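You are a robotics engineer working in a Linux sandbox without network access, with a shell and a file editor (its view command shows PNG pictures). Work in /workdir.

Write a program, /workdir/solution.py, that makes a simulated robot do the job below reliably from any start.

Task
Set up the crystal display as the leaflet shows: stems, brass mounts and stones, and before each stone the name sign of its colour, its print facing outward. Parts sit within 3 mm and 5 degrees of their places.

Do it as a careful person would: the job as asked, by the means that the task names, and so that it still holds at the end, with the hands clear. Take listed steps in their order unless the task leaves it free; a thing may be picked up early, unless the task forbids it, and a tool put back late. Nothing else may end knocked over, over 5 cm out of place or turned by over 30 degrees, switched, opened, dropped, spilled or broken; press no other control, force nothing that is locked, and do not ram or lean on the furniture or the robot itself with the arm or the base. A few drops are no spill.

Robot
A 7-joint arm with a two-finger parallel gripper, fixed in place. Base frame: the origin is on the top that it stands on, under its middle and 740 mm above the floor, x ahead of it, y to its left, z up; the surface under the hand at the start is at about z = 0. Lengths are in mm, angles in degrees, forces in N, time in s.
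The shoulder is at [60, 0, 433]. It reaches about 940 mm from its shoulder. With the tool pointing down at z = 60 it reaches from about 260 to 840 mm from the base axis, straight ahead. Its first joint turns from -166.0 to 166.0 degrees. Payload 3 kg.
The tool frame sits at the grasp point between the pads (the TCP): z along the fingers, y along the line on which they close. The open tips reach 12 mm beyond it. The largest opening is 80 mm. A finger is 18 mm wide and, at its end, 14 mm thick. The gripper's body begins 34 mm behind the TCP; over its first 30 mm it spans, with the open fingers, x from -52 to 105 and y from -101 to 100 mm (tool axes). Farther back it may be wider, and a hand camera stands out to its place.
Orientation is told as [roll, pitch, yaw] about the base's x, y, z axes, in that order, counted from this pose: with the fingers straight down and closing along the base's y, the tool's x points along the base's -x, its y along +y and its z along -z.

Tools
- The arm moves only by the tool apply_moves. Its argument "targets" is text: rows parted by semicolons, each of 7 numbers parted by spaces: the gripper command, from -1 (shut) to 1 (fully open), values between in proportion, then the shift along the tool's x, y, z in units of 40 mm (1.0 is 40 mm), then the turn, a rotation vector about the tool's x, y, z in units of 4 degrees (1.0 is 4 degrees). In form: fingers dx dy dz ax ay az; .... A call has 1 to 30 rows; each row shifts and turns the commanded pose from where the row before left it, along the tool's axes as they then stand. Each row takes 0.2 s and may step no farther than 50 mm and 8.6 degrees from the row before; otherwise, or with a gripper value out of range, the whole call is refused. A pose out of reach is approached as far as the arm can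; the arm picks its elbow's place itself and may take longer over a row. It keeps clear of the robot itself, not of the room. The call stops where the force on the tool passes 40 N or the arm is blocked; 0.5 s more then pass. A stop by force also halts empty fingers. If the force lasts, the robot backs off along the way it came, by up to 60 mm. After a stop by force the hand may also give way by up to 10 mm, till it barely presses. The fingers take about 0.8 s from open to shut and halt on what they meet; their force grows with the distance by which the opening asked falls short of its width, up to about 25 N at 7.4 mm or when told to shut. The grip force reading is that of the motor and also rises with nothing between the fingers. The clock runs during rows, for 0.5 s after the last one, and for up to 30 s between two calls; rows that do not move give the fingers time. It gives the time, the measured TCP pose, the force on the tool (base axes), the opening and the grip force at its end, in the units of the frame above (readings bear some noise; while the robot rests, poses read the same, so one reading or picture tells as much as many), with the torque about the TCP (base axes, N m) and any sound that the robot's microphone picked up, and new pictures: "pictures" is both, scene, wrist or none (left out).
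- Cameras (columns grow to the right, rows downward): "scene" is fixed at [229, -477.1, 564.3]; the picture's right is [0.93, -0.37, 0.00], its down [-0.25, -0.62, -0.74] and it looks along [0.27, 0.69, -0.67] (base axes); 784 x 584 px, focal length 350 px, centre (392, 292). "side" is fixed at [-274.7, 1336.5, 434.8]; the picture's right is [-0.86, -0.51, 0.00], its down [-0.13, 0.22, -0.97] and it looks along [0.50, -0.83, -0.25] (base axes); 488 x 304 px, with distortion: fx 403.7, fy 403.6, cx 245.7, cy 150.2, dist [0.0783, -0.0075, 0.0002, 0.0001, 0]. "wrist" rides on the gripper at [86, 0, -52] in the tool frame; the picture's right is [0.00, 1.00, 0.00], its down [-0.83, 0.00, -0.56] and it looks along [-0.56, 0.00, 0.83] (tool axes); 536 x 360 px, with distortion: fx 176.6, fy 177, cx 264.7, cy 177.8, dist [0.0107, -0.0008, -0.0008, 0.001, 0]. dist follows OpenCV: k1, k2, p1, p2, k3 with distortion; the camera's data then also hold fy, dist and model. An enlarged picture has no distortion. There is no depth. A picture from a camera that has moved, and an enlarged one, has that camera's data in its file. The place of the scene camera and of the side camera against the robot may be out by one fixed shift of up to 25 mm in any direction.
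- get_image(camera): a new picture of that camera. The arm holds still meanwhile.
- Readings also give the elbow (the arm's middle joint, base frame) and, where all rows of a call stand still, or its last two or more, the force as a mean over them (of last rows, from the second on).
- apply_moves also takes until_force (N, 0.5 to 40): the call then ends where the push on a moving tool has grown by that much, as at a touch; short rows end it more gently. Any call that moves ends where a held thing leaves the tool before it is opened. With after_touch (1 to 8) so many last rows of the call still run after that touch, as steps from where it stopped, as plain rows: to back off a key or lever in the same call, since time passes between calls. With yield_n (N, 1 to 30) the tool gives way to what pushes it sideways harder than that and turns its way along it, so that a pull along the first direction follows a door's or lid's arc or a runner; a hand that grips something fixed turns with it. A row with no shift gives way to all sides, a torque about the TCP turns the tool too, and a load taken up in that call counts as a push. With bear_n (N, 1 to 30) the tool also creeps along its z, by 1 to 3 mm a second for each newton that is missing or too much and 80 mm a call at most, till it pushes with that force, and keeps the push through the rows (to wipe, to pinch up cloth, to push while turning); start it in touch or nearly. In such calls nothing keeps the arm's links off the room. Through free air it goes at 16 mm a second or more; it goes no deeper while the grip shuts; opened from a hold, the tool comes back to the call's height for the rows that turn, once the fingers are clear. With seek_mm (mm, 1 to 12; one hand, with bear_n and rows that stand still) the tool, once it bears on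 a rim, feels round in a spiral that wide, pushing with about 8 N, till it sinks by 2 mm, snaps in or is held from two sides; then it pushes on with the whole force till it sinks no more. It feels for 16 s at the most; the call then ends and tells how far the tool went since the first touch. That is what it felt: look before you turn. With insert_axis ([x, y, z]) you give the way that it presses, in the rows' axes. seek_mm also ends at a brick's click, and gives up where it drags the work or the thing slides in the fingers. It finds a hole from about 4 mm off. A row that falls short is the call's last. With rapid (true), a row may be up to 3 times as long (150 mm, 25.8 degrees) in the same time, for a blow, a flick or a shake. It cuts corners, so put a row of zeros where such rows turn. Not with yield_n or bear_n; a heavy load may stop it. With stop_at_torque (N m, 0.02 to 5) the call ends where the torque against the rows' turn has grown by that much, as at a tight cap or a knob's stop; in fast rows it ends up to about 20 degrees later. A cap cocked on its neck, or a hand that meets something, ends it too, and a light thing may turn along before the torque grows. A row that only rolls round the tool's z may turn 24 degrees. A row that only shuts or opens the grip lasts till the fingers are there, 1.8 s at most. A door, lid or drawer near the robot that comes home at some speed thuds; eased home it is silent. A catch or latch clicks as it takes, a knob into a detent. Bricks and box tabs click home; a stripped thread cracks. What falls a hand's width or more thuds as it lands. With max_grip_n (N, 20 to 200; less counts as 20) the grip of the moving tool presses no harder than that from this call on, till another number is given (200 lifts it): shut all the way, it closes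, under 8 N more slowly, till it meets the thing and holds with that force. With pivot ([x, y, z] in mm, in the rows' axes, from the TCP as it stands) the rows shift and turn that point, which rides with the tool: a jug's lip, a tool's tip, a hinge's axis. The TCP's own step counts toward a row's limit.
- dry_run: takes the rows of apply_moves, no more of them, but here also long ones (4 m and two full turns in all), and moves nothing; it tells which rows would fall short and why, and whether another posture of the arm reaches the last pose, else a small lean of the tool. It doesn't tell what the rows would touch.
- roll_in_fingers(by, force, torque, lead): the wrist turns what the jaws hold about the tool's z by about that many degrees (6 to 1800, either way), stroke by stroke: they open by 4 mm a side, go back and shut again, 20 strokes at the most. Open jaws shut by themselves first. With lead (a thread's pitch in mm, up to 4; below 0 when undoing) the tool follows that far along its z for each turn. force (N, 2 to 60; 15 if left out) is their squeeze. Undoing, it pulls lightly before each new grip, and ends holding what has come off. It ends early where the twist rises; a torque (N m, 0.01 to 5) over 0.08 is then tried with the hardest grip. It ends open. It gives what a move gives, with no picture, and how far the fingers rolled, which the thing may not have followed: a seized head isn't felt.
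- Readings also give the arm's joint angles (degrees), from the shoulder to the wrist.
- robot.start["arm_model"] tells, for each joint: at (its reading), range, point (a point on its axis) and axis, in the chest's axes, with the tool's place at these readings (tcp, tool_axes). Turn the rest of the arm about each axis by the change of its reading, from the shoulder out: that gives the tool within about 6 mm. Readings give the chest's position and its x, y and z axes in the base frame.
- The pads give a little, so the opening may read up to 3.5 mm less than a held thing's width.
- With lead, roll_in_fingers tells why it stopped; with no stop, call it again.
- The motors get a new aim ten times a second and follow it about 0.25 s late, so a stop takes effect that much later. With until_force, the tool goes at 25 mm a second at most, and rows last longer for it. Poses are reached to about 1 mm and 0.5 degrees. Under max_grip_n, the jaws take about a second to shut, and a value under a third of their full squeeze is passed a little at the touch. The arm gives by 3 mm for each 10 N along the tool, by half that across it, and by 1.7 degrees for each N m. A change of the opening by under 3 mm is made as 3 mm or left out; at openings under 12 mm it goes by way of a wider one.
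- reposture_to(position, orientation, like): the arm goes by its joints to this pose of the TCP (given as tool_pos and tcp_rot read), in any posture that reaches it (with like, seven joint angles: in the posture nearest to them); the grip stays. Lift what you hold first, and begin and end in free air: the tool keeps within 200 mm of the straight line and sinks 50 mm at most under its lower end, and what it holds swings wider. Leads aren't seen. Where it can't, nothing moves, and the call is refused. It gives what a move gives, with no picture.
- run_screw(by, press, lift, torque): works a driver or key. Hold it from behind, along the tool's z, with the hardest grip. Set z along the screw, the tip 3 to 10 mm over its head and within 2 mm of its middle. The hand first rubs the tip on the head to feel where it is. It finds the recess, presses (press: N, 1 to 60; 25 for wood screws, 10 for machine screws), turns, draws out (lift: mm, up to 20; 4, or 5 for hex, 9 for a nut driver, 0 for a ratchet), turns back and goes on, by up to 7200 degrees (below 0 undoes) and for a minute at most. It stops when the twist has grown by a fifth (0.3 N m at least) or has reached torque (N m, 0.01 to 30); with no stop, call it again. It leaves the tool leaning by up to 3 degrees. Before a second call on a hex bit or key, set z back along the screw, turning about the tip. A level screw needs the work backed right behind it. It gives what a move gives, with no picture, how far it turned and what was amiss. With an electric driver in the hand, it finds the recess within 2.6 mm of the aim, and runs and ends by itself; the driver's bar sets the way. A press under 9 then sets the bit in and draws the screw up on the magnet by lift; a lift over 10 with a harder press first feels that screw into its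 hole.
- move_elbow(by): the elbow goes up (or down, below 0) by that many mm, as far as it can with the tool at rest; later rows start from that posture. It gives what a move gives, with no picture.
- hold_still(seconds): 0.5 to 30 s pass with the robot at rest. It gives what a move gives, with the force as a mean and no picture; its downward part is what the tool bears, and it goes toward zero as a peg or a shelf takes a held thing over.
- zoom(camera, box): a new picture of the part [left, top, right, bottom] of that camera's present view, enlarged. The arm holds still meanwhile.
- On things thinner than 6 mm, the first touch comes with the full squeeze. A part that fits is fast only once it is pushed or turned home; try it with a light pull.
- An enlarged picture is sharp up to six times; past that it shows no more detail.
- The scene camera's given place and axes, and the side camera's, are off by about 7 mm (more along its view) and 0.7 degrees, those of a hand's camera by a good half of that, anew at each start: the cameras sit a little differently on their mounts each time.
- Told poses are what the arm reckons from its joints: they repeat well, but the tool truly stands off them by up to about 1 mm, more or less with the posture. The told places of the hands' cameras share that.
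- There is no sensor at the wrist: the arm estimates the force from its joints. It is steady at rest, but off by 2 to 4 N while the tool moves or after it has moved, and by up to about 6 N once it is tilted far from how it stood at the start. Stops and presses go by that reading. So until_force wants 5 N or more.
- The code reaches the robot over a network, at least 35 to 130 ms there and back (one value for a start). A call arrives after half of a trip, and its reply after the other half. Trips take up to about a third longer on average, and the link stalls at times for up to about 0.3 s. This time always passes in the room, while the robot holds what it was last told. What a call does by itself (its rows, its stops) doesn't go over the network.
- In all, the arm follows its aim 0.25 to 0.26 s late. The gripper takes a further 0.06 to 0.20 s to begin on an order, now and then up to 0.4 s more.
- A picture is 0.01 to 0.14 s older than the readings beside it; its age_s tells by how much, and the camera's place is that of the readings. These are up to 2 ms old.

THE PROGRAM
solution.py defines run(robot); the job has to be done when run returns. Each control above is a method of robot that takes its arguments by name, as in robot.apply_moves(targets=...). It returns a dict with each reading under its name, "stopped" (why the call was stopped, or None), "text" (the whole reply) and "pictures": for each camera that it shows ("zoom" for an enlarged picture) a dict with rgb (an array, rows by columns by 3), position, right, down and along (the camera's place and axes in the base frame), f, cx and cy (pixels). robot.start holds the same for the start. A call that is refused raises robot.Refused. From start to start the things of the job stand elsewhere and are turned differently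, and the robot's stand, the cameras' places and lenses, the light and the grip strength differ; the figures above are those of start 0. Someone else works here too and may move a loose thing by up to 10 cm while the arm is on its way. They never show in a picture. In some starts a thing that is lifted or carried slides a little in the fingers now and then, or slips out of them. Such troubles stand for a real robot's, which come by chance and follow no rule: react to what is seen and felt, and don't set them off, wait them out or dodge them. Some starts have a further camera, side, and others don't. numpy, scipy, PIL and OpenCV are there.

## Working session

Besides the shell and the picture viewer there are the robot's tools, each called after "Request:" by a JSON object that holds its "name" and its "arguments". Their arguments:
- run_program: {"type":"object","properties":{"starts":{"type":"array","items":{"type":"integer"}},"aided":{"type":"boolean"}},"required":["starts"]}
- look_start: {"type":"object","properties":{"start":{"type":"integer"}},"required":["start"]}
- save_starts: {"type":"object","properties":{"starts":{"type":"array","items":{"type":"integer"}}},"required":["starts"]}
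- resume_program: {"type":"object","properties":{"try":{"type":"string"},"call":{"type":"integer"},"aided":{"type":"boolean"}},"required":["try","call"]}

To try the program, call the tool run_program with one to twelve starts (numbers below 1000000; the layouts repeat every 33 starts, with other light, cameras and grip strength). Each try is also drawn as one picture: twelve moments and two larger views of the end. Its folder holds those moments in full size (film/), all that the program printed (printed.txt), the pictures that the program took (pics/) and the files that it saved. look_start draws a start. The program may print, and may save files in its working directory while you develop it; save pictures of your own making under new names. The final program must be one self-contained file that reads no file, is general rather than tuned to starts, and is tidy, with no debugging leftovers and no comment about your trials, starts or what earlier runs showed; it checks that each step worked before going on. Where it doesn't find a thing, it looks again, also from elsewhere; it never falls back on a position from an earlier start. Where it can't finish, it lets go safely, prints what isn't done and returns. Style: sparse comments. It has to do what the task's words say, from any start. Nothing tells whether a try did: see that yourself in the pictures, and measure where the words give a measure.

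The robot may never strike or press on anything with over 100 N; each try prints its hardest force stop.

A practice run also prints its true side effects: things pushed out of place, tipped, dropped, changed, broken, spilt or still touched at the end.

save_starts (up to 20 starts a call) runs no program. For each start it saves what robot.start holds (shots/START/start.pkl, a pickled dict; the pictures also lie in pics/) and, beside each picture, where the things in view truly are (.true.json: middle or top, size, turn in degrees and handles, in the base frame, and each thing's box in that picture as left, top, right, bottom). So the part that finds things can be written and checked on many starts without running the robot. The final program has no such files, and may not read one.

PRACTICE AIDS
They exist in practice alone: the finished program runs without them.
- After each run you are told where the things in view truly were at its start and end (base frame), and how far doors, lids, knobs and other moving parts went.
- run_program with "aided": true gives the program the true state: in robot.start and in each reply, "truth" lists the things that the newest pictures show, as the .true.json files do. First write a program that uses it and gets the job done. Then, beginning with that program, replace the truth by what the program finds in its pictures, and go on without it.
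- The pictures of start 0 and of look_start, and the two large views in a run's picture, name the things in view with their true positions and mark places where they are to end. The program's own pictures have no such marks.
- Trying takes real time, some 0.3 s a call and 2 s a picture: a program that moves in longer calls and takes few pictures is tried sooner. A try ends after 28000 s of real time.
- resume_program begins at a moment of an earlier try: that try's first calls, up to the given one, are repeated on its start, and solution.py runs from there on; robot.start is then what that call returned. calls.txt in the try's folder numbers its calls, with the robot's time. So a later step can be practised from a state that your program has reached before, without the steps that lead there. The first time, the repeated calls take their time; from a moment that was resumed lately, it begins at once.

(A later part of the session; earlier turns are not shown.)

```bash
cd /workdir && grep -n -B2 -A12 'EVAL' dev/log2.py dev/truthlog.py | cut -c1-260 | head -40; for s in 213 215 216; do echo == $s; grep -n -E 'stopped|hop' runs/047_start$s/printed.txt | grep -v 'changed by as much' | cut -c1-250 | head -12; done
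```

```text
dev/log2.py-48-            if np.linalg.norm(d)>2.4 or t['tilt']>3 or ('sign' in t['name'] and abs(wrap(t['yaw']+90-yaw_of(B.scene.base.T)))>4): bad.append((t['name'],d.round(1).tolist(),t['tilt']))
dev/log2.py-49-    print('FINAL',[(t['name'],t['centre'],t['yaw'],t['tilt']) for t in LAST])
dev/log2.py:50:    print('EVAL',len(LAST),'worst %.1f'%worst,bad or 'OK')
dev/log2.py-51-def run(robot):
dev/log2.py-52-    watch(robot);B=Builder(robot);BUILDER[:]=[B]
dev/log2.py-53-    try:
dev/log2.py-54-        try: B.build()
dev/log2.py-55-        except Trouble as t: print('Not done:',t)
dev/log2.py-56-        B.finish();print('BASE',B.scene.base.T[:3,3],yaw_of(B.scene.base.T));evaluate(B)
dev/log2.py-57-    except Exception: print(traceback.format_exc())
dev/log2.py-58-    dump(B)
== 213
507:   slide [ -1.7   -1.11 -80.13] {'until_force': 10} miss [ 0.5   0.61 17.33] F [0.9 0.  0.4] w 63.6 stopped in row 5: the force on the tool passed its limit at 76 N (the readings are from after the stop); the commanded pose is now the measured on
508:   slide [  1.17   0.86 -17.33]  miss [-0.97 -0.96 16.53] F [1.6 0.  0.3] w 63.6 stopped in row 1: the force on the tool passed its limit at 46 N (the readings are from after the stop); the commanded pose is now the measured one 
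989:   hop True [ -1.  -2.  -4.  -2.  12.  -1. -17.] None
2371:   hop True [ 17.   0. -17.  -0.  -0.   0.   0.] None
2377:   hop True [-22.  -0.  22.   0.  -1.  -0.   1.] None
2401:   hop True [-19.  -0.  19.   0.   1.  -0.  -0.] None
2424:   hop True [ 16.  -0. -16.   0.   0.  -0.  -0.] None
2426:   hop True [ 23.   0. -23.  -0.  -0.   0.   0.] None
2427:   hop True [ 45.   0. -46.   0.  -0.  -0.   0.] None
2513:   hop True [ 13.  -0. -13.   0.   1.   0.  -1.] None
2515:   hop True [ 27.  -0. -27.   0.  -0.   0.   0.] None
2654:   hop True [ 10.  -0. -10.   0.   1.  -0.  -1.] None
== 215
46:   hop True [ 15.  -0. -15.   0.   0.   0.  -0.] None
664:   hop True [-20.   0.  20.  -0.  -1.   0.   0.] None
1179:   hop True [-11.  -1.  10.   0.  -2.  -0.   2.] None
1421:   slide [ 0.   0.  -1.8]  miss [-0.7 -1.1  1.7] F [ 0.5  1.1 -2.2] w 0.0 stopped in row 2: the force on the tool passed its limit at 47 N (the readings are from after the stop); the commanded pose is now the measured one 
1433:   hop True [ 20.  -0. -19.  -0.   1.   0.  -1.] None
1511:   hop True [-12.   0.  12.  -0.  -1.   0.   1.] None
1513:   hop True [ 17.  -0. -18.  -0.  -1.  -0.   0.] None
1516:   hop True [ 11.   0. -11.  -0.   0.   0.  -0.] None
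1517:   hop True [-13.   0.  12.  -0.  -1.   0.   1.] None
1520:   hop True [-13.  -0.  12.  -0.  -1.   0.   0.] None
1522:   hop True [ 19.  -0. -19.   0.  -1.  -0.   1.] None
1527:   hop True [-14.   0.  14.  -0.  -1.  -0.   0.] None
== 216
48:   hop True [ 21.   0. -21.   0.  -0.  -0.   0.] None
49:   hop True [ 11.   0. -11.  -0.   1.   0.  -1.] None
451:   hop True [ 11.  -0. -12.  -0.  -1.  -0.   1.] None
459:   slide [ -0.15   0.39 -13.32] {'until_force': 6} miss [ 0.25 -0.49  7.52] F [ 1.  -0.1 -0.3] w 10.0 stopped in row 6: the force on the tool passed its limit at 40 N (the readings are from after the stop); the commanded pose is now the measured 
793:   hop True [-12.  -0.  12.   0.  -1.  -0.   1.] None
804:   hop True [-22.   0.  22.  -0.  -1.   0.   1.] None
805:   hop True [-10.   0.  11.   0.  -1.   0.   1.] None
863:   slide [  0.08   0.71 -19.64]  miss [ 3.92 -6.11 16.24] F [ 0.  -0.6 -0.4] w 9.6 stopped in row 4: the force on the tool passed its limit at 46 N (the readings are from after the stop); the commanded pose is now the measured one 
939:   slide [  0.02  -0.14 -19.27]  miss [ 3.58 -5.06 17.47] F [ 0.4 -1.3 -2.2] w 9.6 stopped in row 4: the force on the tool passed its limit at 45 N (the readings are from after the stop); the commanded pose is now the measured one 
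1003:   slide [  0.77   0.73 -19.73]  miss [ 3.73 -4.13 16.53] F [-0.6 -0.6 -1.8] w 9.6 stopped in row 4: the force on the tool passed its limit at 43 N (the readings are from after the stop); the commanded pose is now the measured one 
1060:   hop True [-12.  -0.  12.   0.   1.  -0.  -1.] None
1061:   hop True [-26.  -0.  26.   0.  -0.  -0.   0.] None
```

```bash
cd /workdir && cat src/60_arm.py; sed -n 38,48p dev/log2.py | cut -c1-240; sed -n 480,515p runs/047_start213/printed.txt | cut -c1-190
```

```text
# ---------------------------------------------------------------- driving the arm

FINEST = 0.19


class Arm:
    """The robot's controls in terms of poses, with its latest readings."""

    def __init__(self, robot):
        self.robot = robot
        self.grip = 1.0
        self.error = np.eye(4)
        self.read(robot.start)

    def read(self, reply):
        R = Rotation.from_euler('xyz', reply['tcp_rot'], degrees=True).as_matrix() @ DOWN
        self.T = pose(reply['tool_pos'], R)
        self.q = np.array(reply['joint angles'], float)
        self.opening = float(reply['gripper_width'])
        self.stopped = reply['stopped']
        self.short = 'out of reach' in reply.get('text', '')

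    def rows(self, start, goal, step, rest=0):
        shift, spin = goal[:3, 3] - start[:3, 3], rotvec(start[:3, :3].T @ goal[:3, :3])
        count = int(np.clip(np.ceil(max(np.linalg.norm(shift) / step, np.linalg.norm(spin) / 6)), 1, 30 - rest))
        rows = [np.r_[self.grip, (start[:3, :3] @ turn(spin, k / count)).T @ shift / count / 40, spin / count / 4]
                for k in range(count)]
        rows += [np.r_[self.grip, np.zeros(6)]] * rest
        return ';'.join(' '.join('%.5f' % v for v in row) for row in rows)

    def miss(self, goal):
        return np.linalg.norm(goal[:3, 3] - self.T[:3, 3])

    def slide(self, goal, step=20.0, rest=0, **options):
        """Moves the tool in a straight line; tells whether it went unhindered."""
        self.read(self.robot.apply_moves(targets=self.rows(self.T, goal, step, rest), **options))
        return not self.stopped and self.miss(goal) < 3

    def settle(self, goal, within=0.35, tries=5):
        """Corrects the small sideways miss that a move leaves."""
        for _ in range(tries):
            miss = (goal - self.T)[:3, 3]
            if np.hypot(*miss[:2]) < within:
                return
            self.slide(pose(self.T[:3, 3] + miss * [0.7, 0.7, 0.5], goal[:3, :3]))

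    def open_to(self, width):
        self.grip = float(np.clip(width / 40 - 1, -1, 1))
        self.slide(self.T, rest=2)

    def hop(self, q):
        T = tool_pose(q)
        angles = Rotation.from_matrix(T[:3, :3] @ DOWN.T).as_euler('xyz', degrees=True)
        try:
            self.read(self.robot.reposture_to(position=T[:3, 3].tolist(), orientation=angles.tolist(),
                                              like=q.tolist()))
        except self.robot.Refused:
            for step in np.linspace(self.q, q, int(abs(q - self.q).max() / 8) + 2)[1:]:
                if not self.slide(tool_pose(step)):
                    return False
        return not self.stopped and self.miss(T) < 6

    def look(self, around=None, border=1.15):
        """A wrist picture, enlarged to the given points if there are any."""
        if around is None:
            picture = self.robot.get_image(camera='wrist')['pictures']['wrist']
        else:
            lens = self.robot.start['pictures']['wrist']
            size = np.array(lens['rgb'].shape[1::-1], float)
            c = apply(inv(self.T @ CAMERA @ self.error), around)
            uv = np.clip(c[:, :2] / np.maximum(c[:, 2:], 1) * lens['f'] + [lens['cx'], lens['cy']], 0, size)
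            least = max(1 / 6, FINEST * lens['f'] / np.linalg.norm(c, axis=1).min())
            half = size / 2 * min(max((np.ptp(uv, axis=0) * border / size).max(), least), 0.99)
            middle = np.clip((uv.min(0) + uv.max(0)) / 2, half, size - half)
            frame_box = np.r_[middle - half, middle + half].round(1).tolist()
            picture = self.robot.zoom(camera='wrist', box=frame_box)['pictures']['zoom']
        return View(picture, self.T, self.opening).mount(self.error)
    B.arm.robot.get_image(camera='scene');bad=[];Bi=inv(B.scene.base.T);goals=[]
    for p in B.places:
        T=p.seat;q=p
        while q.below: q=q.below;T=q.seat@T
        goals.append((p.kind.name,p.colour,apply(T,p.kind.shape.middle)))
    worst=0
    for t in LAST:
        c=apply(Bi,t['centre']);g=[c-m for k,col,m in goals if k in t['name'] and (col or '') in t['name']]
        if g:
            d=min(g,key=np.linalg.norm);worst=max(worst,np.linalg.norm(d))
            if np.linalg.norm(d)>2.4 or t['tilt']>3 or ('sign' in t['name'] and abs(wrap(t['yaw']+90-yaw_of(B.scene.base.T)))>4): bad.append((t['name'],d.round(1).tolist(),t['tilt']))
   slide [0. 0. 0.]  miss [0.9 0.2 0. ] F [ 0.4  0.3 -0.7] w 49.6  
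      truth purple name sign [ 319. -405.   46.] yaw -81.0 tilt 0
   slide [ 0.  0. 18.] {'until_force': 25} miss [-0.4  0.6  0.7] F [ 1.5  1.  -3.4] w 50.0  
      truth purple name sign [ 320. -406.  115.] yaw -81.0 tilt 0
   slide [ 0.4 -0.6 69.3] {'until_force': 25} miss [ 0.6 -0.3 -0.6] F [ 2.  -2.  -1.4] w 50.0  
PUT purple sign [246.4  -6.7  22.2] on block t=596
      truth purple name sign [ 342. -291.  116.] yaw -82.0 tilt 5
      truth purple name sign [ 338. -191.  129.] yaw -83.0 tilt 6
      truth purple name sign [ 315. -102.  142.] yaw -86.0 tilt 5
TESTDROP purple sign [ 317. -101.  153.]
      truth purple name sign [ 368. -147.    2.] yaw 73.0 tilt 90
      truth brass mount [ 433. -126.   13.] yaw 104.0 tilt 0
   slide [-6.28 10.23  0.  ]  miss [ 0.18  0.17 -0.2 ] F [-0.5 -2.1 -0.5] w 63.9  
   slide [ 0.  0. 15.]  miss [-0.4 -0.1  0.5] F [-0.3 -1.1 -1. ] w 63.9  
   slide [0. 0. 0.]  miss [ 0.1 -0.1 -0.2] F [-0.2 -1.3 -0.8] w 0.0  
   slide [0. 0. 0.]  miss [0. 0. 0.] F [-0.3 -1.2 -0.9] w 0.0  
Trouble: the purple sign is not where it was
FORGET purple sign [308. -92. 140.] t=606
SEARCH sign purple #68 t=606
IDENT #69 sign  score 0.56 ov 0.91 [ 369. -146.    2.] err [1.2 0.5 0. ] lean 90/90
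   print#70 [0.38 1.23 4.54 0.98 7.3 ]
READ purple sign read lean 90 front [-0.  0.  1.]
SEARCHED True #72
RESCUE purple sign real 520
TAKE purple sign [ 385. -151.    2.] cost 7.1 (0, 28, 50, 2.5, 0.0, (0, 0), 0.0, 0.0) tilt 4/4 lean 90 t=628
   slide [0. 0. 0.]  miss [ 0.  -0.2 -0.1] F [ 1.2 -1.1 -0.3] w 63.6  
   fit#73 locate SIGN.shape score 0.70 seen 1.00 d [-1.68 -1.51  0.  ] [-0.    0.   -0.27]
   slide [ -1.7   -1.11 -80.13] {'until_force': 10} miss [ 0.5   0.61 17.33] F [0.9 0.  0.4] w 63.6 stopped in row 5: the force on the tool passed its limit at 76 N (the readings are from af
   slide [  1.17   0.86 -17.33]  miss [-0.97 -0.96 16.53] F [1.6 0.  0.3] w 63.6 stopped in row 1: the force on the tool passed its limit at 46 N (the readings are from after the stop); the 
   slide [ 0.97  0.96 63.47]  miss [-0.37 -0.76 -0.37] F [ 2.1 -1.2 -0.9] w 63.6  
Trouble: the purple sign is not where it was
FORGET purple sign [ 384. -153.    2.] t=658
SEARCH sign purple #74 t=658
IDENT #75 sign  score 0.57 ov 0.91 [ 368. -147.    2.] err [-0.4  0.4  0. ] lean 90/90
   print#77 [0.39 1.26 4.58 1.   7.36]
READ purple sign read lean 90 front [-0.  0.  1.]
```

```bash
cd /workdir && sed -n 1412,1426p runs/047_start215/printed.txt | cut -c1-170; echo; sed -n 452,462p runs/047_start216/printed.txt | cut -c1-170; echo; sed -n 848,868p runs/047_start216/printed.txt | cut -c1-170
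```

```text
IDENT #258 stone purple score 0.55 ov 0.74 [134. 258.  13.] err [ 0.  -0.4 -0.2] lean 91/91
SEARCHED True #261
RESCUE purple stone real 1629
STROKE purple stone press [134. 258.  13.] [-99.7  98.3   0. ] tilt 14 3 t=2089
   slide [0. 0. 0.]  miss [-0.3  0.2 -0.1] F [ 1.4  0.7 -1.7] w 0.0  
   slide [  0.55  -0.6  -75.42] {'until_force': 8} miss [ 0.45 -0.3   0.22] F [ 0.7  1.2 -1.8] w 0.0  
   slide [-0.31  0.21 -0.11]  miss [ 0.41 -0.21  0.21] F [ 0.7  1.3 -1.8] w 0.0  
   slide [-0.38  0.21 -0.16]  miss [ 0.08  0.19 -0.74] F [ 0.3 -0.2 -3.7] w 0.0  
   slide [ -0.25  -0.1  -12.42] {'until_force': 6} miss [0.05 0.7  5.62] F [ 1.6  0.7 -1.3] w 0.0 stopped in row 8: the force on the tool changed by as much as was asked;
   slide [ 0.   0.  -1.8]  miss [-0.7 -1.1  1.7] F [ 0.5  1.1 -2.2] w 0.0 stopped in row 2: the force on the tool passed its limit at 47 N (the readings are from after th
   slide [-99.02  99.36   0.  ] {'until_force': 12} miss [ 0.62  1.74 -0.8 ] F [ 0.5  0.5 -0.7] w 0.0  
   slide [0. 0. 4.]  miss [-0.2 -0.4  0.1] F [ 1.3  1.9 -2.9] w 0.0  
   slide [0.   0.   4.18] {'until_force': 15} miss [ 0.4   0.3  -0.08] F [-0.4  1.9 -0.5] w 0.0  
   slide [-0.4  -0.3  75.08] {'until_force': 15} miss [-0.4  -0.5   0.22] F [ 0.6  0.6 -3.6] w 0.0  
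FORGET purple stone [ 56. 383.  12.] t=2120

IDENT #92 stem  score 0.55 ov 0.93 [356. -53.   5.] err [ 0.2  0.4 -0. ] lean 90/90
SEARCHED True #95
RESCUE 90 mm stem real 517
STROKE 90 mm stem press [356. -53.   5.] [ -25.3 -158.     0. ] tilt 6 3 t=556
   slide [0. 0. 0.]  miss [0.1 0.1 0.2] F [ 0.1 -0.1  0.5] w 0.0  
   slide [  0.15  -0.21 -75.02] {'until_force': 8} miss [-0.05  0.51 -0.18] F [ 1.4 -0.4 -0.7] w 0.0  
   slide [ 0.04 -0.36  0.09]  miss [ 0.16 -0.54  0.41] F [ 0.3 -0.2 -1.3] w 0.0  
   slide [ -0.15   0.39 -13.32] {'until_force': 6} miss [ 0.25 -0.49  7.52] F [ 1.  -0.1 -0.3] w 10.0 stopped in row 6: the force on the tool passed its limit at 40 N (th
   slide [ 0.   0.  -1.8]  miss [ 0.3 -0.1  1.4] F [-0.2 -2.4 11.1] w 0.0  
      truth medium brass stem [ 330. -206.    5.] yaw 171.0 tilt 90
   slide [ -25.56 -157.89    0.  ] {'until_force': 12} miss [-1.54  0.49 -0.1 ] F [ 0.6 -0.1 -1.1] w 0.0  

   fit#210 hold_in STEMS[60].shap score 0.49 seen 0.63 d [ 0.13 -0.35  0.14] [0.21 0.3  0.18]
   fit#210 hold_in STEMS[60].shap score 0.62 seen 0.62 d [ 2.81 -0.19 -1.68] [-0.    8.14  0.  ]
   fit#210 hold_in STEMS[60].shap score 0.64 seen 0.63 d [ 0.07 -0.04  0.07] [0.05 0.29 0.14]
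   fit#210 hold_in STEMS[60].shap score 0.47 seen 0.60 d [ 0.59 -0.23 -0.81] [-0.    0.89  0.  ]
   fit#210 hold_in STEMS[60].shap score 0.47 seen 0.61 d [ 0.06  0.09 -0.02] [-0.22  0.07  0.07]
   fit#210 hold_in STEMS[60].shap score 0.26 seen 0.63 d [-0.43  0.07  3.55] [-0.    1.85 -0.  ]
   fit#210 hold_in STEMS[60].shap score 0.28 seen 0.65 d [-0.06 -0.17 -0.  ] [ 0.07 -0.08  0.22]
   fit#210 hold_in STEMS[60].shap score 0.38 seen 0.67 d [ 1.06 -0.01 -0.82] [0.   1.78 0.  ]
   fit#210 hold_in STEMS[60].shap score 0.40 seen 0.68 d [-0.1  -0.36  0.02] [ 0.21 -0.05  0.19]
   fit#210 hold_in STEMS[60].shap score 0.28 seen 0.78 d [ 0.28 -0.21  6.38] [-0.    3.14  0.  ]
   fit#210 hold_in STEMS[60].shap score 0.31 seen 0.78 d [ 0.24 -0.06  0.35] [-0.06  0.12 -0.33]
HOLD [210] 60 mm stem [-15.8  -0.2  43.8] err [-0.   0.6 59.1] lean 0/1
   fit#210 check_seat BASE score 0.86 seen 0.19 d [-0.03  0.01 -0.5 ] [ 0.    0.   -0.01]
   slide [  0.18  -0.09 -39.64] {'until_force': 8} miss [-0.08 -0.71 39.64] F [-0.2 -0.3  0.5] w 9.6 stopped in row 2: the force on the tool changed by as much as was ask
FEEL 60 mm stem False [-0.08 -0.71 41.64] toolx [-0.5  0.8] pecks 1
   slide [  0.08   0.71 -19.64]  miss [ 3.92 -6.11 16.24] F [ 0.  -0.6 -0.4] w 9.6 stopped in row 4: the force on the tool passed its limit at 46 N (the readings are from
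   slide [8.23 8.73 4.8 ] {'until_force': 8} miss [-0.23 -0.43 -0.5 ] F [ 0.  -1.7 -1.5] w 9.6  
   slide [-8.  -8.3 -4.3] {'until_force': 8} miss [ 0.2 -0.4  0.5] F [-0.5 -1.  -2. ] w 9.6  
   slide [-8.43 -8.33 18.7 ] {'until_force': 8} miss [ 0.13  0.23 -0.5 ] F [-0.3  0.3 -1. ] w 9.6  
   slide [  8.1   8.5 -18.7] {'until_force': 8} miss [-0.1  0.3  0.1] F [-0.4  0.3 -1.8] w 9.6  
   fit#213 hold_in STEMS[60].shap score 0.52 seen 1.26 d [-0.38 -0.25 -2.26] [0.21 1.1  0.49]
```

```bash
cd /workdir && grep -n -E '^(TAKE|PUT|IDENT|Trouble|TESTDROP|FORGET|SLID|HOLD|FEEL|STROKE|SEARCH|SITS|NOTSITS|DIG)' runs/047_start216/printed.txt | awk -F: '$1>400 && $1<1200' | cut -c1-150
```

```text
404:HOLD [85] 120 mm stem [33.   0.7 92.1] err [0.2 0.8 0. ] lean 0/0
411:HOLD [86] 120 mm stem [32.9  0.3 92.3] err [-0.3  0.6 -0.3] lean 0/0
419:FEEL 120 mm stem True [ -0.41  -0.09 -18.25] toolx [ 0.5 -0.8] pecks 1
426:SITS 120 mm stem [ 0.02  0.19 -0.03] lean 0.0 sway 0.2 [87] err [-0.   0.7 -0.4] lean 0/0
427:TAKE 90 mm stem [310. -15.  12.] cost 2.3 (0, 68, 10, 0, 0.0, (0, 0), 0.0, 0.0) tilt 29/30 lean 0 t=505
440:PUT 90 mm stem [ 225.  -302.4   13.6] on block t=528
442:TESTDROP 90 mm stem [321. -89. 163.]
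448:Trouble: the 90 mm stem is not where it was
449:FORGET 90 mm stem [ 317. -100.  110.] t=534
450:SEARCH stem None #91 t=534
452:IDENT #92 stem  score 0.55 ov 0.93 [356. -53.   5.] err [ 0.2  0.4 -0. ] lean 90/90
453:SEARCHED True #95
455:STROKE 90 mm stem press [356. -53.   5.] [ -25.3 -158.     0. ] tilt 6 3 t=556
466:FORGET 90 mm stem [ 337. -166.    4.] t=604
468:SEARCH stem None #95 t=604
469:IDENT #96 stem  score 0.59 ov 0.89 [ 330. -206.    5.] err [-0.3  0.1 -0. ] lean 90/90
470:SEARCHED True #99
472:STROKE 90 mm stem press [ 330. -206.    5.] [  9.5 -69.4   0. ] tilt 0 3 t=620
482:FORGET 90 mm stem [ 346. -230.    5.] t=656
484:SEARCH stem None #99 t=656
485:IDENT #100 stem  score 0.57 ov 0.88 [ 340. -271.    5.] err [ 0.2  0.6 -0. ] lean 90/90
486:SEARCHED True #103
488:STROKE 90 mm stem press [ 340. -271.    5.] [-10.8  -5.2   0. ] tilt 0 3 t=670
500:FORGET 90 mm stem [ 337. -232.    5.] t=702
502:SEARCH stem None #103 t=702
503:IDENT #104 stem  score 0.56 ov 0.88 [ 331. -277.    5.] err [ 0.6  1.  -0. ] lean 90/90
504:SEARCHED True #107
506:STROKE 90 mm stem press [ 331. -277.    5.] [ 7.9 -1.2  0. ] tilt 0 3 t=715
518:FORGET 90 mm stem [ 331. -323.    5.] t=746
520:SEARCH stem None #107 t=746
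521:IDENT #108 stem  score 0.58 ov 0.88 [ 331. -277.    5.] err [ 0.6  0.8 -0. ] lean 90/90
522:SEARCHED True #111
524:STROKE 90 mm stem press [ 331. -277.    5.] [ 4.4 11.2  0. ] tilt 0 3 t=760
535:FORGET 90 mm stem [ 341. -222.    5.] t=791
537:SEARCH stem None #111 t=791
538:IDENT #112 stem  score 0.56 ov 0.88 [ 335. -266.    5.] err [ 0.4 -0.2 -0. ] lean 90/90
539:SEARCHED True #115
542:TAKE 90 mm stem [310. 135.  11.] cost 2.0 (0, 68, 10, 0, 0.0, (0, 0), 0.0, 0.0) tilt 19/20 lean 0 t=805
555:PUT 90 mm stem [ 225.  -302.4   13.6] on block t=843
561:HOLD [118] 90 mm stem [-23.4   0.1  64.5] err [0.5 0.2 0.1] lean 0/1
568:HOLD [119] 90 mm stem [-23.3   0.1  64.6] err [-0.1  0.   0.4] lean 0/0
581:FEEL 90 mm stem True [ -0.26  -0.15 -17.93] toolx [-0.7  0.6] pecks 1
588:SITS 90 mm stem [-0.57  0.28 -0.05] lean 0.0 sway 0.6 [120] err [-0.  -0.3 -0.6] lean 0/0
591:DIG 90 mm stem real 779
592:STROKE 90 mm stem press [ 335. -266.    5.] [  -0. -160.    0.] tilt 0 3 t=869
602:FORGET 90 mm stem [ 329. -472.    5.] t=918
604:SEARCH stem None #121 t=918
605:IDENT #122 stem  score 0.54 ov 0.93 [ 336. -426.    5.] err [ 0.4  0.9 -0. ] lean 90/90
606:SEARCHED True #125
608:TAKE 90 mm stem [ 343. -382.    5.] cost 7.7 (0, 40, 10, 3, 0.0, (0, 0), 0.0, 0.0) tilt 9/10 lean 89 t=940
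620:PUT 90 mm stem [ -60.7 -342.5   19. ] on mat t=970
622:TESTDROP 90 mm stem [  49. -436.  107.]
629:Trouble: the 90 mm stem is not where it was
630:FORGET 90 mm stem [  44. -392.  112.] t=976
631:SEARCH stem None #128 t=976
632:IDENT #129 stem  score 0.55 ov 0.91 [  85. -438.    5.] err [ 0.3  0.4 -0. ] lean 90/90
633:SEARCHED True #132
635:TAKE 90 mm stem [  95. -482.    5.] cost 8.3 (0, 76, 10, 0.3, 0.0, (0, 0), 0.0, 0.0) tilt 35/35 lean 89 t=989
649:PUT 90 mm stem [-111.8 -396.3   19. ] on mat t=1020
672:SLID [135] 90 mm stem [-63.8  -0.  -41.3] err [-1.5 -0.9  0.1] lean 100/90
700:HOLD [136, 137] 90 mm stem [-68.1  -0.  -35.6] err [-1.5 -0.5  0.3] lean 90/90
710:FORGET 90 mm stem [-112. -396.   19.] t=1039
711:SEARCH stem None #138 t=1039
712:IDENT #139 stem  score 0.50 ov 0.89 [ -66. -391.    5.] err [ 0.1 -0.3 -0. ] lean 90/90
713:SEARCHED True #142
714:TAKE 90 mm stem [ -22. -381.    5.] cost 5.7 (0, 68, 10, 0, 0.0, (0, 0), 0.0, 0.0) tilt 44/45 lean 89 t=1052
727:PUT 90 mm stem [ 221.8 -179.6   13.5] on block t=1080
734:HOLD [145] 90 mm stem [40.8  0.7 56.4] err [ 0.4  0.2 -0.1] lean 0/179
741:HOLD [146] 90 mm stem [40.3  0.5 56.5] err [0.  0.1 0.1] lean 0/180
752:FEEL 90 mm stem True [  0.11   0.03 -17.97] toolx [0.7 0. ] pecks 1
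759:NOTSITS 90 mm stem [-1.1   0.01  6.6 ] lean 1.4 sway 2.2 [147] err [-1.7  0.   6.2] lean 1/180
765:SITS 90 mm stem [0.61 0.07 0.04] lean 0.1 sway 0.6 [147, 148] err [ 0.2 -0.1 -0.1] lean 0/180
766:TAKE 60 mm stem [310.  36.  12.] cost 2.8 (0, 46, 10, 0.3, 0.0, (0, 0), 0.0, 0.0) tilt 30/30 lean 0 t=1108
779:PUT 60 mm stem [ 227.3 -365.1   13.9] on block t=1130
783:TESTDROP 60 mm stem [ 228. -368.  169.]
789:Trouble: the 60 mm stem is not where it was
790:FORGET 60 mm stem [ 224. -355.  138.] t=1140
791:SEARCH stem None #152 t=1140
792:IDENT #154 stem  score 0.20 ov 0.00 [  27. -204.   27.] err [-195.   -25.2  -31.8] lean 113/180
794:IDENT #158 stem  score 0.42 ov 0.00 [200. -81.   5.] err [-21.9  98.5 -54. ] lean 90/180
795:IDENT #163 stem  score 0.56 ov 0.88 [ 227. -365.   51.] err [-0.2 -0.4  6.5] lean 0/0
796:SEARCHED True #166
797:TAKE 60 mm stem [ 227. -365.   21.] cost 1.0 (0, 38, 10, 0, 0.0, (0, 0), 0.0, 0.0) tilt 9/10 lean 0 t=1202
800:Trouble: the 60 mm stem is not where it was
801:FORGET 60 mm stem [ 227. -365.   21.] t=1212
802:SEARCH stem None #168 t=1212
803:IDENT #170 stem  score 0.34 ov 0.78 [ 227. -365.   49.] err [-0.  -0.3  5.3] lean 1/0
806:IDENT #174 stem  score 0.49 ov 0.00 [223. -85.  25.] err [  0.9  93.8 -34. ] lean 89/180
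807:IDENT #177 stem  score 0.45 ov 0.72 [ 227. -365.   53.] err [-0.3 -0.2  9.4] lean 178/0
808:SEARCHED True #180
809:TAKE 60 mm stem [ 227. -366.   23.] cost 1.1 (0, 38, 10, 0, 0.0, (0, 0), 0.0, 0.0) tilt 8/10 lean 1 t=1266
812:Trouble: the 60 mm stem is not where it was
813:FORGET 60 mm stem [ 227. -366.   23.] t=1276
814:SEARCH stem None #182 t=1276
815:IDENT #185 stem  score 0.55 ov 0.00 [225. -85.  29.] err [  3.5  93.7 -30.1] lean 90/180
816:IDENT #190 stem  score 0.16 ov 0.28 [ 217. -374.   54.] err [-10.1  -9.    9.7] lean 137/0
817:IDENT #195 stem  score 0.28 ov 0.68 [ 227. -365.   62.] err [-0.2 -0.3 17.9] lean 180/0
818:SEARCHED False #206
819:TAKE 60 mm stem [310.  86.  12.] cost 3.0 (0, 46, 10, 0.3, 0.0, (0, 0), 0.0, 0.0) tilt 19/20 lean 0 t=1422
831:PUT 60 mm stem [ 227.3 -365.1   13.9] on block t=1442
835:HOLD [209] 60 mm stem [-15.7  -0.2  43.7] err [ -0.1  -0.3 109.7] lean 0/0
859:HOLD [210] 60 mm stem [-15.8  -0.2  43.8] err [-0.   0.6 59.1] lean 0/1
862:FEEL 60 mm stem False [-0.08 -0.71 41.64] toolx [-0.5  0.8] pecks 1
889:SLID [212, 213] 60 mm stem [-11.1  -0.1  42.2] err [ -0.8   1.2 112.9] lean 5/0
911:HOLD [212, 213, 214] 60 mm stem [-11.   -0.1  42.1] err [  0.2  -0.5 109.9] lean 0/0
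935:HOLD [212, 213, 215] 60 mm stem [-11.   -0.2  41.9] err [ 0.3 -0.4 58.9] lean 0/0
938:FEEL 60 mm stem False [-0.02  0.14 41.27] toolx [-0.7  0.7] pecks 1
940:Trouble: the 60 mm stem does not go in
941:PUT 60 mm stem [ 227.3 -365.6   13.7] on block t=1468
963:SLID [216] 60 mm stem [-7.5 -0.6 40.9] err [ -1.   -0.6 111.3] lean 4/0
989:SLID [217, 218] 60 mm stem [-7.3  0.1 40.7] err [ -0.8   0.9 111.4] lean 4/0
993:HOLD [217, 218, 219] 60 mm stem [-7.3  0.1 40.6] err [ -0.2  -0.1 109.7] lean 0/0
999:HOLD [217, 218, 220] 60 mm stem [-7.3  0.2 40.7] err [-0.1 -1.  59. ] lean 0/0
1002:FEEL 60 mm stem False [-0.77 -0.73 41.73] toolx [-0.9  0.5] pecks 1
1029:HOLD [222, 223] 60 mm stem [-8.  -0.1 41.5] err [  1.1  -0.6 108.7] lean 1/0
1053:HOLD [222, 223, 224] 60 mm stem [-8.2 -0.  41.6] err [-0.3 -1.  53.7] lean 0/1
1056:FEEL 60 mm stem False [-0.19 -0.1  36.03] toolx [0.7 0.7] pecks 1
1058:Trouble: the 60 mm stem does not go in
1059:PUT 60 mm stem [310.2 186.   11.4] on block t=1497
1083:HOLD [225] 60 mm stem [-7.9 -0.1 41.8] err [ 87.8 364.9  99.8] lean 0/180
1107:HOLD [226] 60 mm stem [-7.9 -0.3 41.4] err [ 88.3 364.5  30.2] lean 0/180
1150:FEEL 60 mm stem False [ 0.5   0.89 -4.5 ] toolx [-0.9 -0.3] pecks 6
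1177:SLID [228, 229] 60 mm stem [-3.2  0.  36.8] err [ 87.1 363.9  95.8] lean 6/180
1178:Trouble: the 60 mm stem sits too awkwardly in the fingers
1179:PUT 60 mm stem [ -51.1 -345.4   17.3] on mat t=1565
1183:HOLD [230] 60 mm stem [-3.3 -0.2 36.8] err [-328.6  -30.9  101.5] lean 51/0
1190:FORGET 60 mm stem [ -51. -345.   17.] t=1589
1191:SEARCH stem None #231 t=1589
1192:IDENT #232 stem  score 0.42 ov 0.66 [ 229. -364.   62.] err [ 2.   0.8 17.5] lean 0/0
1193:IDENT #235 stem  score 0.51 ov 0.95 [ -69. -362.    5.] err [-295.6    2.7  -39. ] lean 90/0
1194:SEARCHED True #238
1195:TAKE 60 mm stem [ -47. -341.    5.] cost 6.2 (0, 38, 10, 0, 0.0, (0, 0), 0.0, 0.0) tilt 44/45 lean 89 t=1618
```

```bash
cd /workdir && cat src/47_scene.py
```

```text
# ---------------------------------------------------------------- what stands where

class Thing:
    """A shape at a pose, which is counted from its holder if it sits in one."""

    def __init__(self, shape, T, kind=None, colour=None, holder=None):
        self.shape, self.kind, self.colour = shape, kind, colour
        self.holder, self.local, self.seat = holder, T, T if holder else None
        self.drift, self.trials, self.unread = np.zeros(3), 0, False

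    @property
    def root(self):
        return self.holder.root if self.holder else self

    @property
    def home(self):
        """The pose if it and all under it sit true in their seats."""
        return self.holder.home @ self.seat if self.holder else self.local

    @property
    def sway(self):
        """How far the top of a seated part is to the side of where it should be."""
        return apply(self.T - self.home, self.shape.height * Z) * [1, 1, 0]

    @property
    def offset(self):
        """How far its middle is to the side of where it should be."""
        return apply(self.T - self.home, self.shape.middle) * [1, 1, 0]

    @property
    def fallen(self):
        return lean_of(self.T) > 30 or (not self.holder and (self.T[2, 3] > 5 or self.kind.slim))

    def rests_on(self, other):
        return self is other or bool(self.holder and self.holder.rests_on(other))

    @property
    def T(self):
        return self.holder.T @ self.local if self.holder else self.local

    @T.setter
    def T(self, T):
        self.local = inv(self.holder.T) @ T if self.holder else T

    @property
    def blocks(self):
        return [b.moved(self.T) for b in self.shape.blocks]

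    @property
    def points(self):
        return apply(self.T, self.shape.points)

    @property
    def middle(self):
        return apply(self.T, self.shape.middle)

    def __str__(self):
        size = '%d mm ' % self.shape.height if self.kind.name == 'stem' else ''
        return size + (self.colour + ' ' if self.colour else '') + self.kind.name


def hue_and_chroma(rgb, grey):
    level = np.float32((rgb + 6) / (grey + 6))
    hue = cv2.cvtColor(level.reshape(-1, 1, 3), cv2.COLOR_RGB2HSV)[:, 0, 0].reshape(level.shape[:-1])
    return hue, np.ptp(np.log(level), axis=-1)


def hue_misses(hue):
    return abs(wrap(np.asarray(hue)[..., None] - np.array(list(HUES.values()))))


def silhouette(shape, T, view, corner=(0, 0), size=None):
    mask = np.zeros((view.size if size is None else size)[::-1], np.uint8)
    for body in shape.bodies:
        uv = np.int32(8 * (view.project(apply(T, body)) - corner))
        cv2.fillConvexPoly(mask, cv2.convexHull(uv), 1, shift=3)
    return mask > 0


def ways_in(axes, T, picks):
    """Twists of a thing at T that shift it along, or turn it about, the axes of another frame."""
    rel = inv(axes) @ T
    R, p = rel[:3, :3], rel[:3, 3]
    ways = np.block([[R, np.zeros((3, 3))], [np.radians(np.cross(np.eye(3), p)) @ R, R]])
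    return ways[picks]


def level_ways(shape, T):
    return ways_in(pose(apply(T, shape.middle)), T, [0, 1, 5])


def may_be(kind, colour, seen):
    """Whether a part can show that colour; brass counts as yellow."""
    return seen == colour or (seen == 'yellow' and kind.name != 'stone')


class Blob(NamedTuple):
    view: View
    mask: np.ndarray
    filled: np.ndarray
    free: np.ndarray
    colour: str
    uv: np.ndarray
    spot: np.ndarray
    grain: float

    def overlap(self, shape, T):
        reach = int(95 / self.grain)
        low = np.maximum(self.uv.astype(int) - reach, 0)
        high = np.minimum(self.uv.astype(int) + reach, self.view.size)
        cut = np.s_[low[1]:high[1], low[0]:high[0]]
        drawn = silhouette(shape, T, self.view, low, high - low) & self.free[cut]
        hits = (drawn & self.mask[cut]).sum() * 0.4 + (drawn & self.filled[cut]).sum() * 0.6
        return hits / max((drawn | self.mask[cut]).sum(), 1)


class Backdrop:
    """What a view should show of the mat and the wooden blocks, and where it shows something else."""

    def __init__(self, scene, view, *without):
        self.view = view
        u, v = np.meshgrid(*[np.arange(0, n, 2) + 0.5 for n in view.size])
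        ground = view.on_level(np.c_[u.ravel(), v.ravel()], 0)
        face, depth = np.where(scene.on_mat(ground, 3), 0, -1), np.ones(len(ground))
        wooden, clear = scene.things[1:], np.ones(len(ground), bool)
        for k, block in enumerate(scene.tops()):
            at = block.entry(view.eye, ground)
            hit = at < depth
            pts = apply(inv(block.T), view.eye + at[hit, None] * (ground[hit] - view.eye))
            face[hit], depth[hit] = 1 + 3 * k + (abs(pts) - block.half).argmax(1), at[hit]
            clear &= ~block.grown(3.5).hides(view.eye, ground)
        holes = [box(loop.min(0) - 2, loop.max(0) + 2).moved(t.T) for t in wooden for loop in t.shape.loops]
        others = scene.blocks(*wooden, *without) + [b.moved(view.tool) for b in hand_blocks(view.opening)]
        for block in holes + [b.grown(3.5) for b in others]:
            i = np.nonzero(face >= 0)[0]
            face[i[block.entry(view.eye, ground[i]) < depth[i]]] = -1
        self.face, self.depth, clear = (
            a.reshape(u.shape).repeat(2, 0).repeat(2, 1)[:view.size[1], :view.size[0]]
            for a in (face, np.float32(depth * np.linalg.norm(ground - view.eye, axis=1)), clear))
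        self.bare = clear & (self.face == 0)
        self.grey = mat_colour(view.smooth[self.bare]) if self.bare.sum() > 400 else scene.mat
        self.grain = np.median(self.depth) / view.focal[0]
        self.odd = self.oddness(scene.mat)
        self.patches = cv2.connectedComponents(np.uint8(ndimage.binary_opening(self.odd, np.ones((3, 3)))))[1]
        proof = np.where(self.odd, 1, np.where(self.face == 0, -1, -0.4)) * (self.face >= 0)
        self.proof = cv2.GaussianBlur(np.float32(proof), (0, 0), max(1.0, 1.5 / self.grain))

    def oddness(self, mat):
        rgb, odd = self.view.smooth, self.face >= 0
        slack = np.ones((2 * int(2.5 / self.grain + 1.5) + 1,) * 2, np.uint8)
        for k in np.unique(self.face[odd]):
            near = cv2.dilate(np.uint8(self.face == k), slack) > 0
            for usual in [np.median(rgb[self.face == k], 0)] if k else [self.grey, mat]:
                d = np.log((rgb[near] + 6) / (usual + 6))
                if k:
                    warm, green = d[:, 0] - d[:, 2], d[:, 1] - (d[:, 0] + d[:, 2]) / 2
                    odd[near] &= (warm > 0.3) | (warm < -0.6) | (abs(green) > 0.12) | (d.min(1) > 0.3)
                else:
                    odd[near] &= (np.ptp(d, axis=1) > 0.33 - 0.3 * np.minimum(d.max(1), 0)) | (d.min(1) > 0.83)
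        return odd

    def backs(self, pts):
        """From -1 to 1, how far the view bears out that something is at each point."""
        uv = self.view.project(pts)
        open_to_view = np.linalg.norm(pts - self.view.eye, axis=-1) < self.view.sample(uv, self.depth) + 3
        return self.view.sample(uv, self.proof) * (open_to_view & self.view.inside(uv))

    def overlap(self, shape, T):
        drawn = silhouette(shape, T, self.view) & (self.face >= 0)
        patch = np.isin(self.patches, np.unique(self.patches[drawn])) & (self.patches > 0)
        return (drawn & patch).sum(), (drawn | patch).sum()

    def blobs(self, on_wood=False):
        """Patches of one colour that no known thing accounts for, the largest first."""
        view, names = self.view, list(HUES)
        free = self.face >= 0 if on_wood else self.bare
        hue, chroma = hue_and_chroma(view.smooth, self.grey)
        which = np.where(chroma > 0.2, hue_misses(hue).argmin(-1), names.index('yellow'))
        filled = ndimage.binary_fill_holes(free & self.odd)
        found = []
        for k, colour in enumerate(names):
            mask = ndimage.binary_opening(filled & (which == k), np.ones((2, 2)))
            _, labels, stats, middles = cv2.connectedComponentsWithStats(np.uint8(ndimage.binary_fill_holes(mask)))
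            for i in np.nonzero(stats[1:, cv2.CC_STAT_AREA] > 12)[0] + 1:
                ray = view.rays(middles[i])[0]
                far = np.median(self.depth[labels == i]) - 12 / max(-ray[2], 0.3)
                grain = far / view.focal[0]
                if stats[i, cv2.CC_STAT_AREA] * grain ** 2 > (130 if on_wood else 260):
                    found.append(Blob(view, labels == i, filled, free, colour, middles[i], view.eye + far * ray, grain))
        return sorted(found, key=lambda b: -b.mask.sum() * b.grain ** 2)


def laid_down(shape, R):
    """Turns that are each carried on by the least amount that brings a face of the shape to the bottom."""
    faces = shape.faces @ R.as_matrix().transpose(0, 2, 1)
    lowest = faces[np.arange(len(faces)), faces[:, :, 2].argmin(1)]
    return Rotation.from_rotvec(unit(np.cross(lowest, -Z)) * np.arccos(np.clip(-lowest[:, 2:], -1, 1))) * R


def trace(scene, shape, spot, backdrops, resting, count=240):
    """Unlike poses, the best first, at which a shape near a spot covers what the backdrops don't account for.

    If it is resting, it lies on one of its faces on the top under it."""
    rng, skin = np.random.default_rng(0), shape.skin(56) - shape.middle
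    probes = np.concatenate([skin * (1 + by / np.maximum(abs(skin), 3)) for by in (-2, 3)])
    weights = np.repeat([1, -0.5], len(skin)) / len(skin)
    blocks = [b for b in scene.blocks() + scene.room if b.distance(spot) < shape.radius + 40]

    def worth(R, p):
        axes = R.as_matrix().transpose(0, 2, 1)
        if resting:
            p[:, 2] = scene.top_under(p) - (skin @ axes)[:, :, 2].min(1)
        gap = np.min([b.distance(skin[:24] @ axes + p[:, None]).min(1) for b in blocks], 0)
        proof = np.mean([b.backs(probes @ axes + p[:, None]) @ weights for b in backdrops], 0)
        return proof - 0.02 * np.minimum(abs(gap), 8)

    R = laid_down(shape, Rotation.random(count, rng))
    p = spot + rng.normal(0, 0.4 * shape.radius, (count, 3)) * [1, 1, 0.3]
    best = worth(R, p)
    for k, size in enumerate(np.geomspace(1.5, 0.1, 80 if resting else 160)):
        steps = rng.normal(0, size, (count, 6)) * ([1, 1, 0, 0, 0, 1] if resting else rng.integers(0, 2, (count, 6)))
        other, elsewhere = Rotation.from_rotvec(steps[:, 3:] * 11 / shape.radius) * R, p + 7 * steps[:, :3]
        new = worth(other, elsewhere)
        R[new > best], p[new > best], best = other[new > best], elsewhere[new > best], np.maximum(new, best)
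        if k % 20 == 19:
            order = np.argsort(-best)[np.arange(count) % (count * 3 // 4)]
            R, p, best = R[order], p[order], best[order]
    poses = []
    for i in np.argsort(-best):
        T = pose(p[i], R[i].as_matrix()) @ pose(-shape.middle)
        pts = apply(T, skin + shape.middle)
        if all(angle(T[:3, 2], U[:3, 2]) > 20 or tree.query(pts)[0].max() > 9 for U, tree in poses):
            poses.append((T, KDTree(pts)))
        if len(poses) == 12:
            break
    return sorted((T for T, _ in poses), key=lambda T: -overlap_of(shape, T, backdrops))[:3]


def overlap_of(shape, T, backdrops):
    both, either = np.sum([b.overlap(shape, T) for b in backdrops], 0)
    return both / max(either, 1)


class Scene:
    """The table with its fixed things and the parts found so far."""

    def __init__(self, views):
        table, self.mat = find_table(views)
        self.table = table.T
        self.things, self.parts = [Thing(LEAFLET, find_leaflet(views, self.table, self.mat).T)], []
        for shape in (BASE, STEM_RACK, SIGN_RACK):
            self.things.append(Thing(shape, find_block(shape, views, self.table, self.mat, self.blocks()).T))
        self.leaflet, self.base, self.stem_rack, self.sign_rack = self.things
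        self.room = [under(0), box((MAT_HALF[0] + 12, -2000, 0), (2000, 2000, 2000)).moved(self.table)]

    @property
    def low(self):
        """The hand travels over this, as a part whose place is not known may even stand on a rack."""
        return under(max([68] + [kind.shape.height + STEM_RACK.height for kind, _ in self.missing()]))

    def missing(self):
        """The parts whose place is not known, as kind and colour."""
        wanted = list(INVENTORY)
        for part in self.parts:
            if (part.kind, part.colour) in wanted:
                wanted.remove((part.kind, part.colour))
        return wanted

    def tops(self):
        return [t.blocks[0] for t in self.things[1:]] + [LEAFLET_FOOT.moved(self.leaflet.T)]

    def top_under(self, pts):
        return np.max([(b.T[2, 3] + b.half[2]) * (b.distance(pts * [1, 1, 0] + b.T[2, 3] * Z) < 0)
                       for b in self.tops()], 0)

    def blocks(self, *without):
        return STAND + [b for t in self.things + self.parts if t not in without for b in t.blocks]

    @contextlib.contextmanager
    def supposing(self, moves):
        """Puts things, for a while, at other poses or into other holders and seats."""
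        before = {thing: (thing.holder, thing.local) for thing in moves}
        for thing, where in moves.items():
            thing.holder, thing.local = where if isinstance(where, tuple) else (None, where)
        try:
            yield
        finally:
            for thing, where in before.items():
                thing.holder, thing.local = where

    def on_mat(self, pts, border=0.0):
        return (abs(apply(inv(self.table), pts)[..., :2]) < MAT_HALF - border).all(-1)

    def mat_in(self, view):
        pts = mat_grid(self.table, 0, 12.0, 10).reshape(-1, 3)
        pts = pts[view.sees(pts, self.blocks())]
        return mat_colour(view.colours(pts)) if len(pts) > 30 else self.mat

    def explain(self, blob, views):
        """The mount or stone, upright on the mat, that fits a blob best, with the score of that fit."""
        best = 0.0, None
        for kind, colour in LOOSE:
            if may_be(kind, colour, blob.colour):
                shape = kind.shape
                x, y, _ = blob.view.on_level(blob.uv, shape.middle[2])[0]
                T = max((upright(x, y, 0, yaw) for yaw in np.arange(0, 360 / len(kind.turns), 15)),
                        key=lambda T: blob.overlap(shape, T))
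                middle = apply(T, shape.middle)
                near = sorted(views, key=lambda v: np.linalg.norm(v.eye - middle) / v.focal[0])
                near = [v for v in near if v.sees(middle[None], self.blocks())[0]][:3] or [blob.view]
                found = fit(shape, T, near, level_ways(shape, T), (12, 12, 12), self.blocks())
                thing = Thing(shape, found.T, kind, colour)
                best = max(best, (found.score * blob.overlap(shape, found.T), thing), key=lambda b: b[0])
        return best

    def pose_of(self, kind, spot, backdrops):
        """How a part near a spot lies: the edges' score, the outline's overlap and the pose."""
        shape, views, blocks = kind.shape, [b.view for b in backdrops], self.blocks()

        def refined(T, spread):
            ways = ways_in(pose(apply(T, shape.middle), T[:3, :3]), T, range(6))
            found = fit(shape, T, views, ways, spread, blocks, lengthwise=True)
            return found.score * min(1, found.seen / 0.8), overlap_of(shape, found.T, backdrops), found.T

        def merit(guess):
            return guess[0] * (0.5 + guess[1])

        wide = (4, 4, 5, 10, 10, 10 if kind is SIGN else 180 / len(kind.turns))
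        guesses = [refined(T, wide) for flat in (True, False) for T in trace(self, shape, spot, backdrops, flat)]
        T = max(guesses, key=merit)[2]
        guesses += [refined(T @ shape.over(axis), wide) for axis in (X, Y, Z)]
        score, overlap, T = refined(max(guesses, key=merit)[2], (2, 2, 2, 4, 4, 4))
        return score, overlap, self.settled(kind, T)

    def settled(self, kind, T):
        """The pose laid flat on the top under it, if it nearly is so; a round part gets its y level."""
        shape, middle = kind.shape, apply(T, kind.shape.middle)
        R = laid_down(shape, Rotation.from_matrix(T[None, :3, :3])).as_matrix()[0]
        flat = pose(middle, R) @ pose(-shape.middle)
        flat = shifted(flat, (self.top_under(middle) - apply(flat, shape.points)[:, 2].min()) * Z)
        if np.linalg.norm(apply(flat - T, shape.points), axis=1).max() < 3:
            T = flat
        return T @ upright(0, 0, 0, np.degrees(np.arctan2(T[2, 1], T[2, 0])) * kind.round)
```

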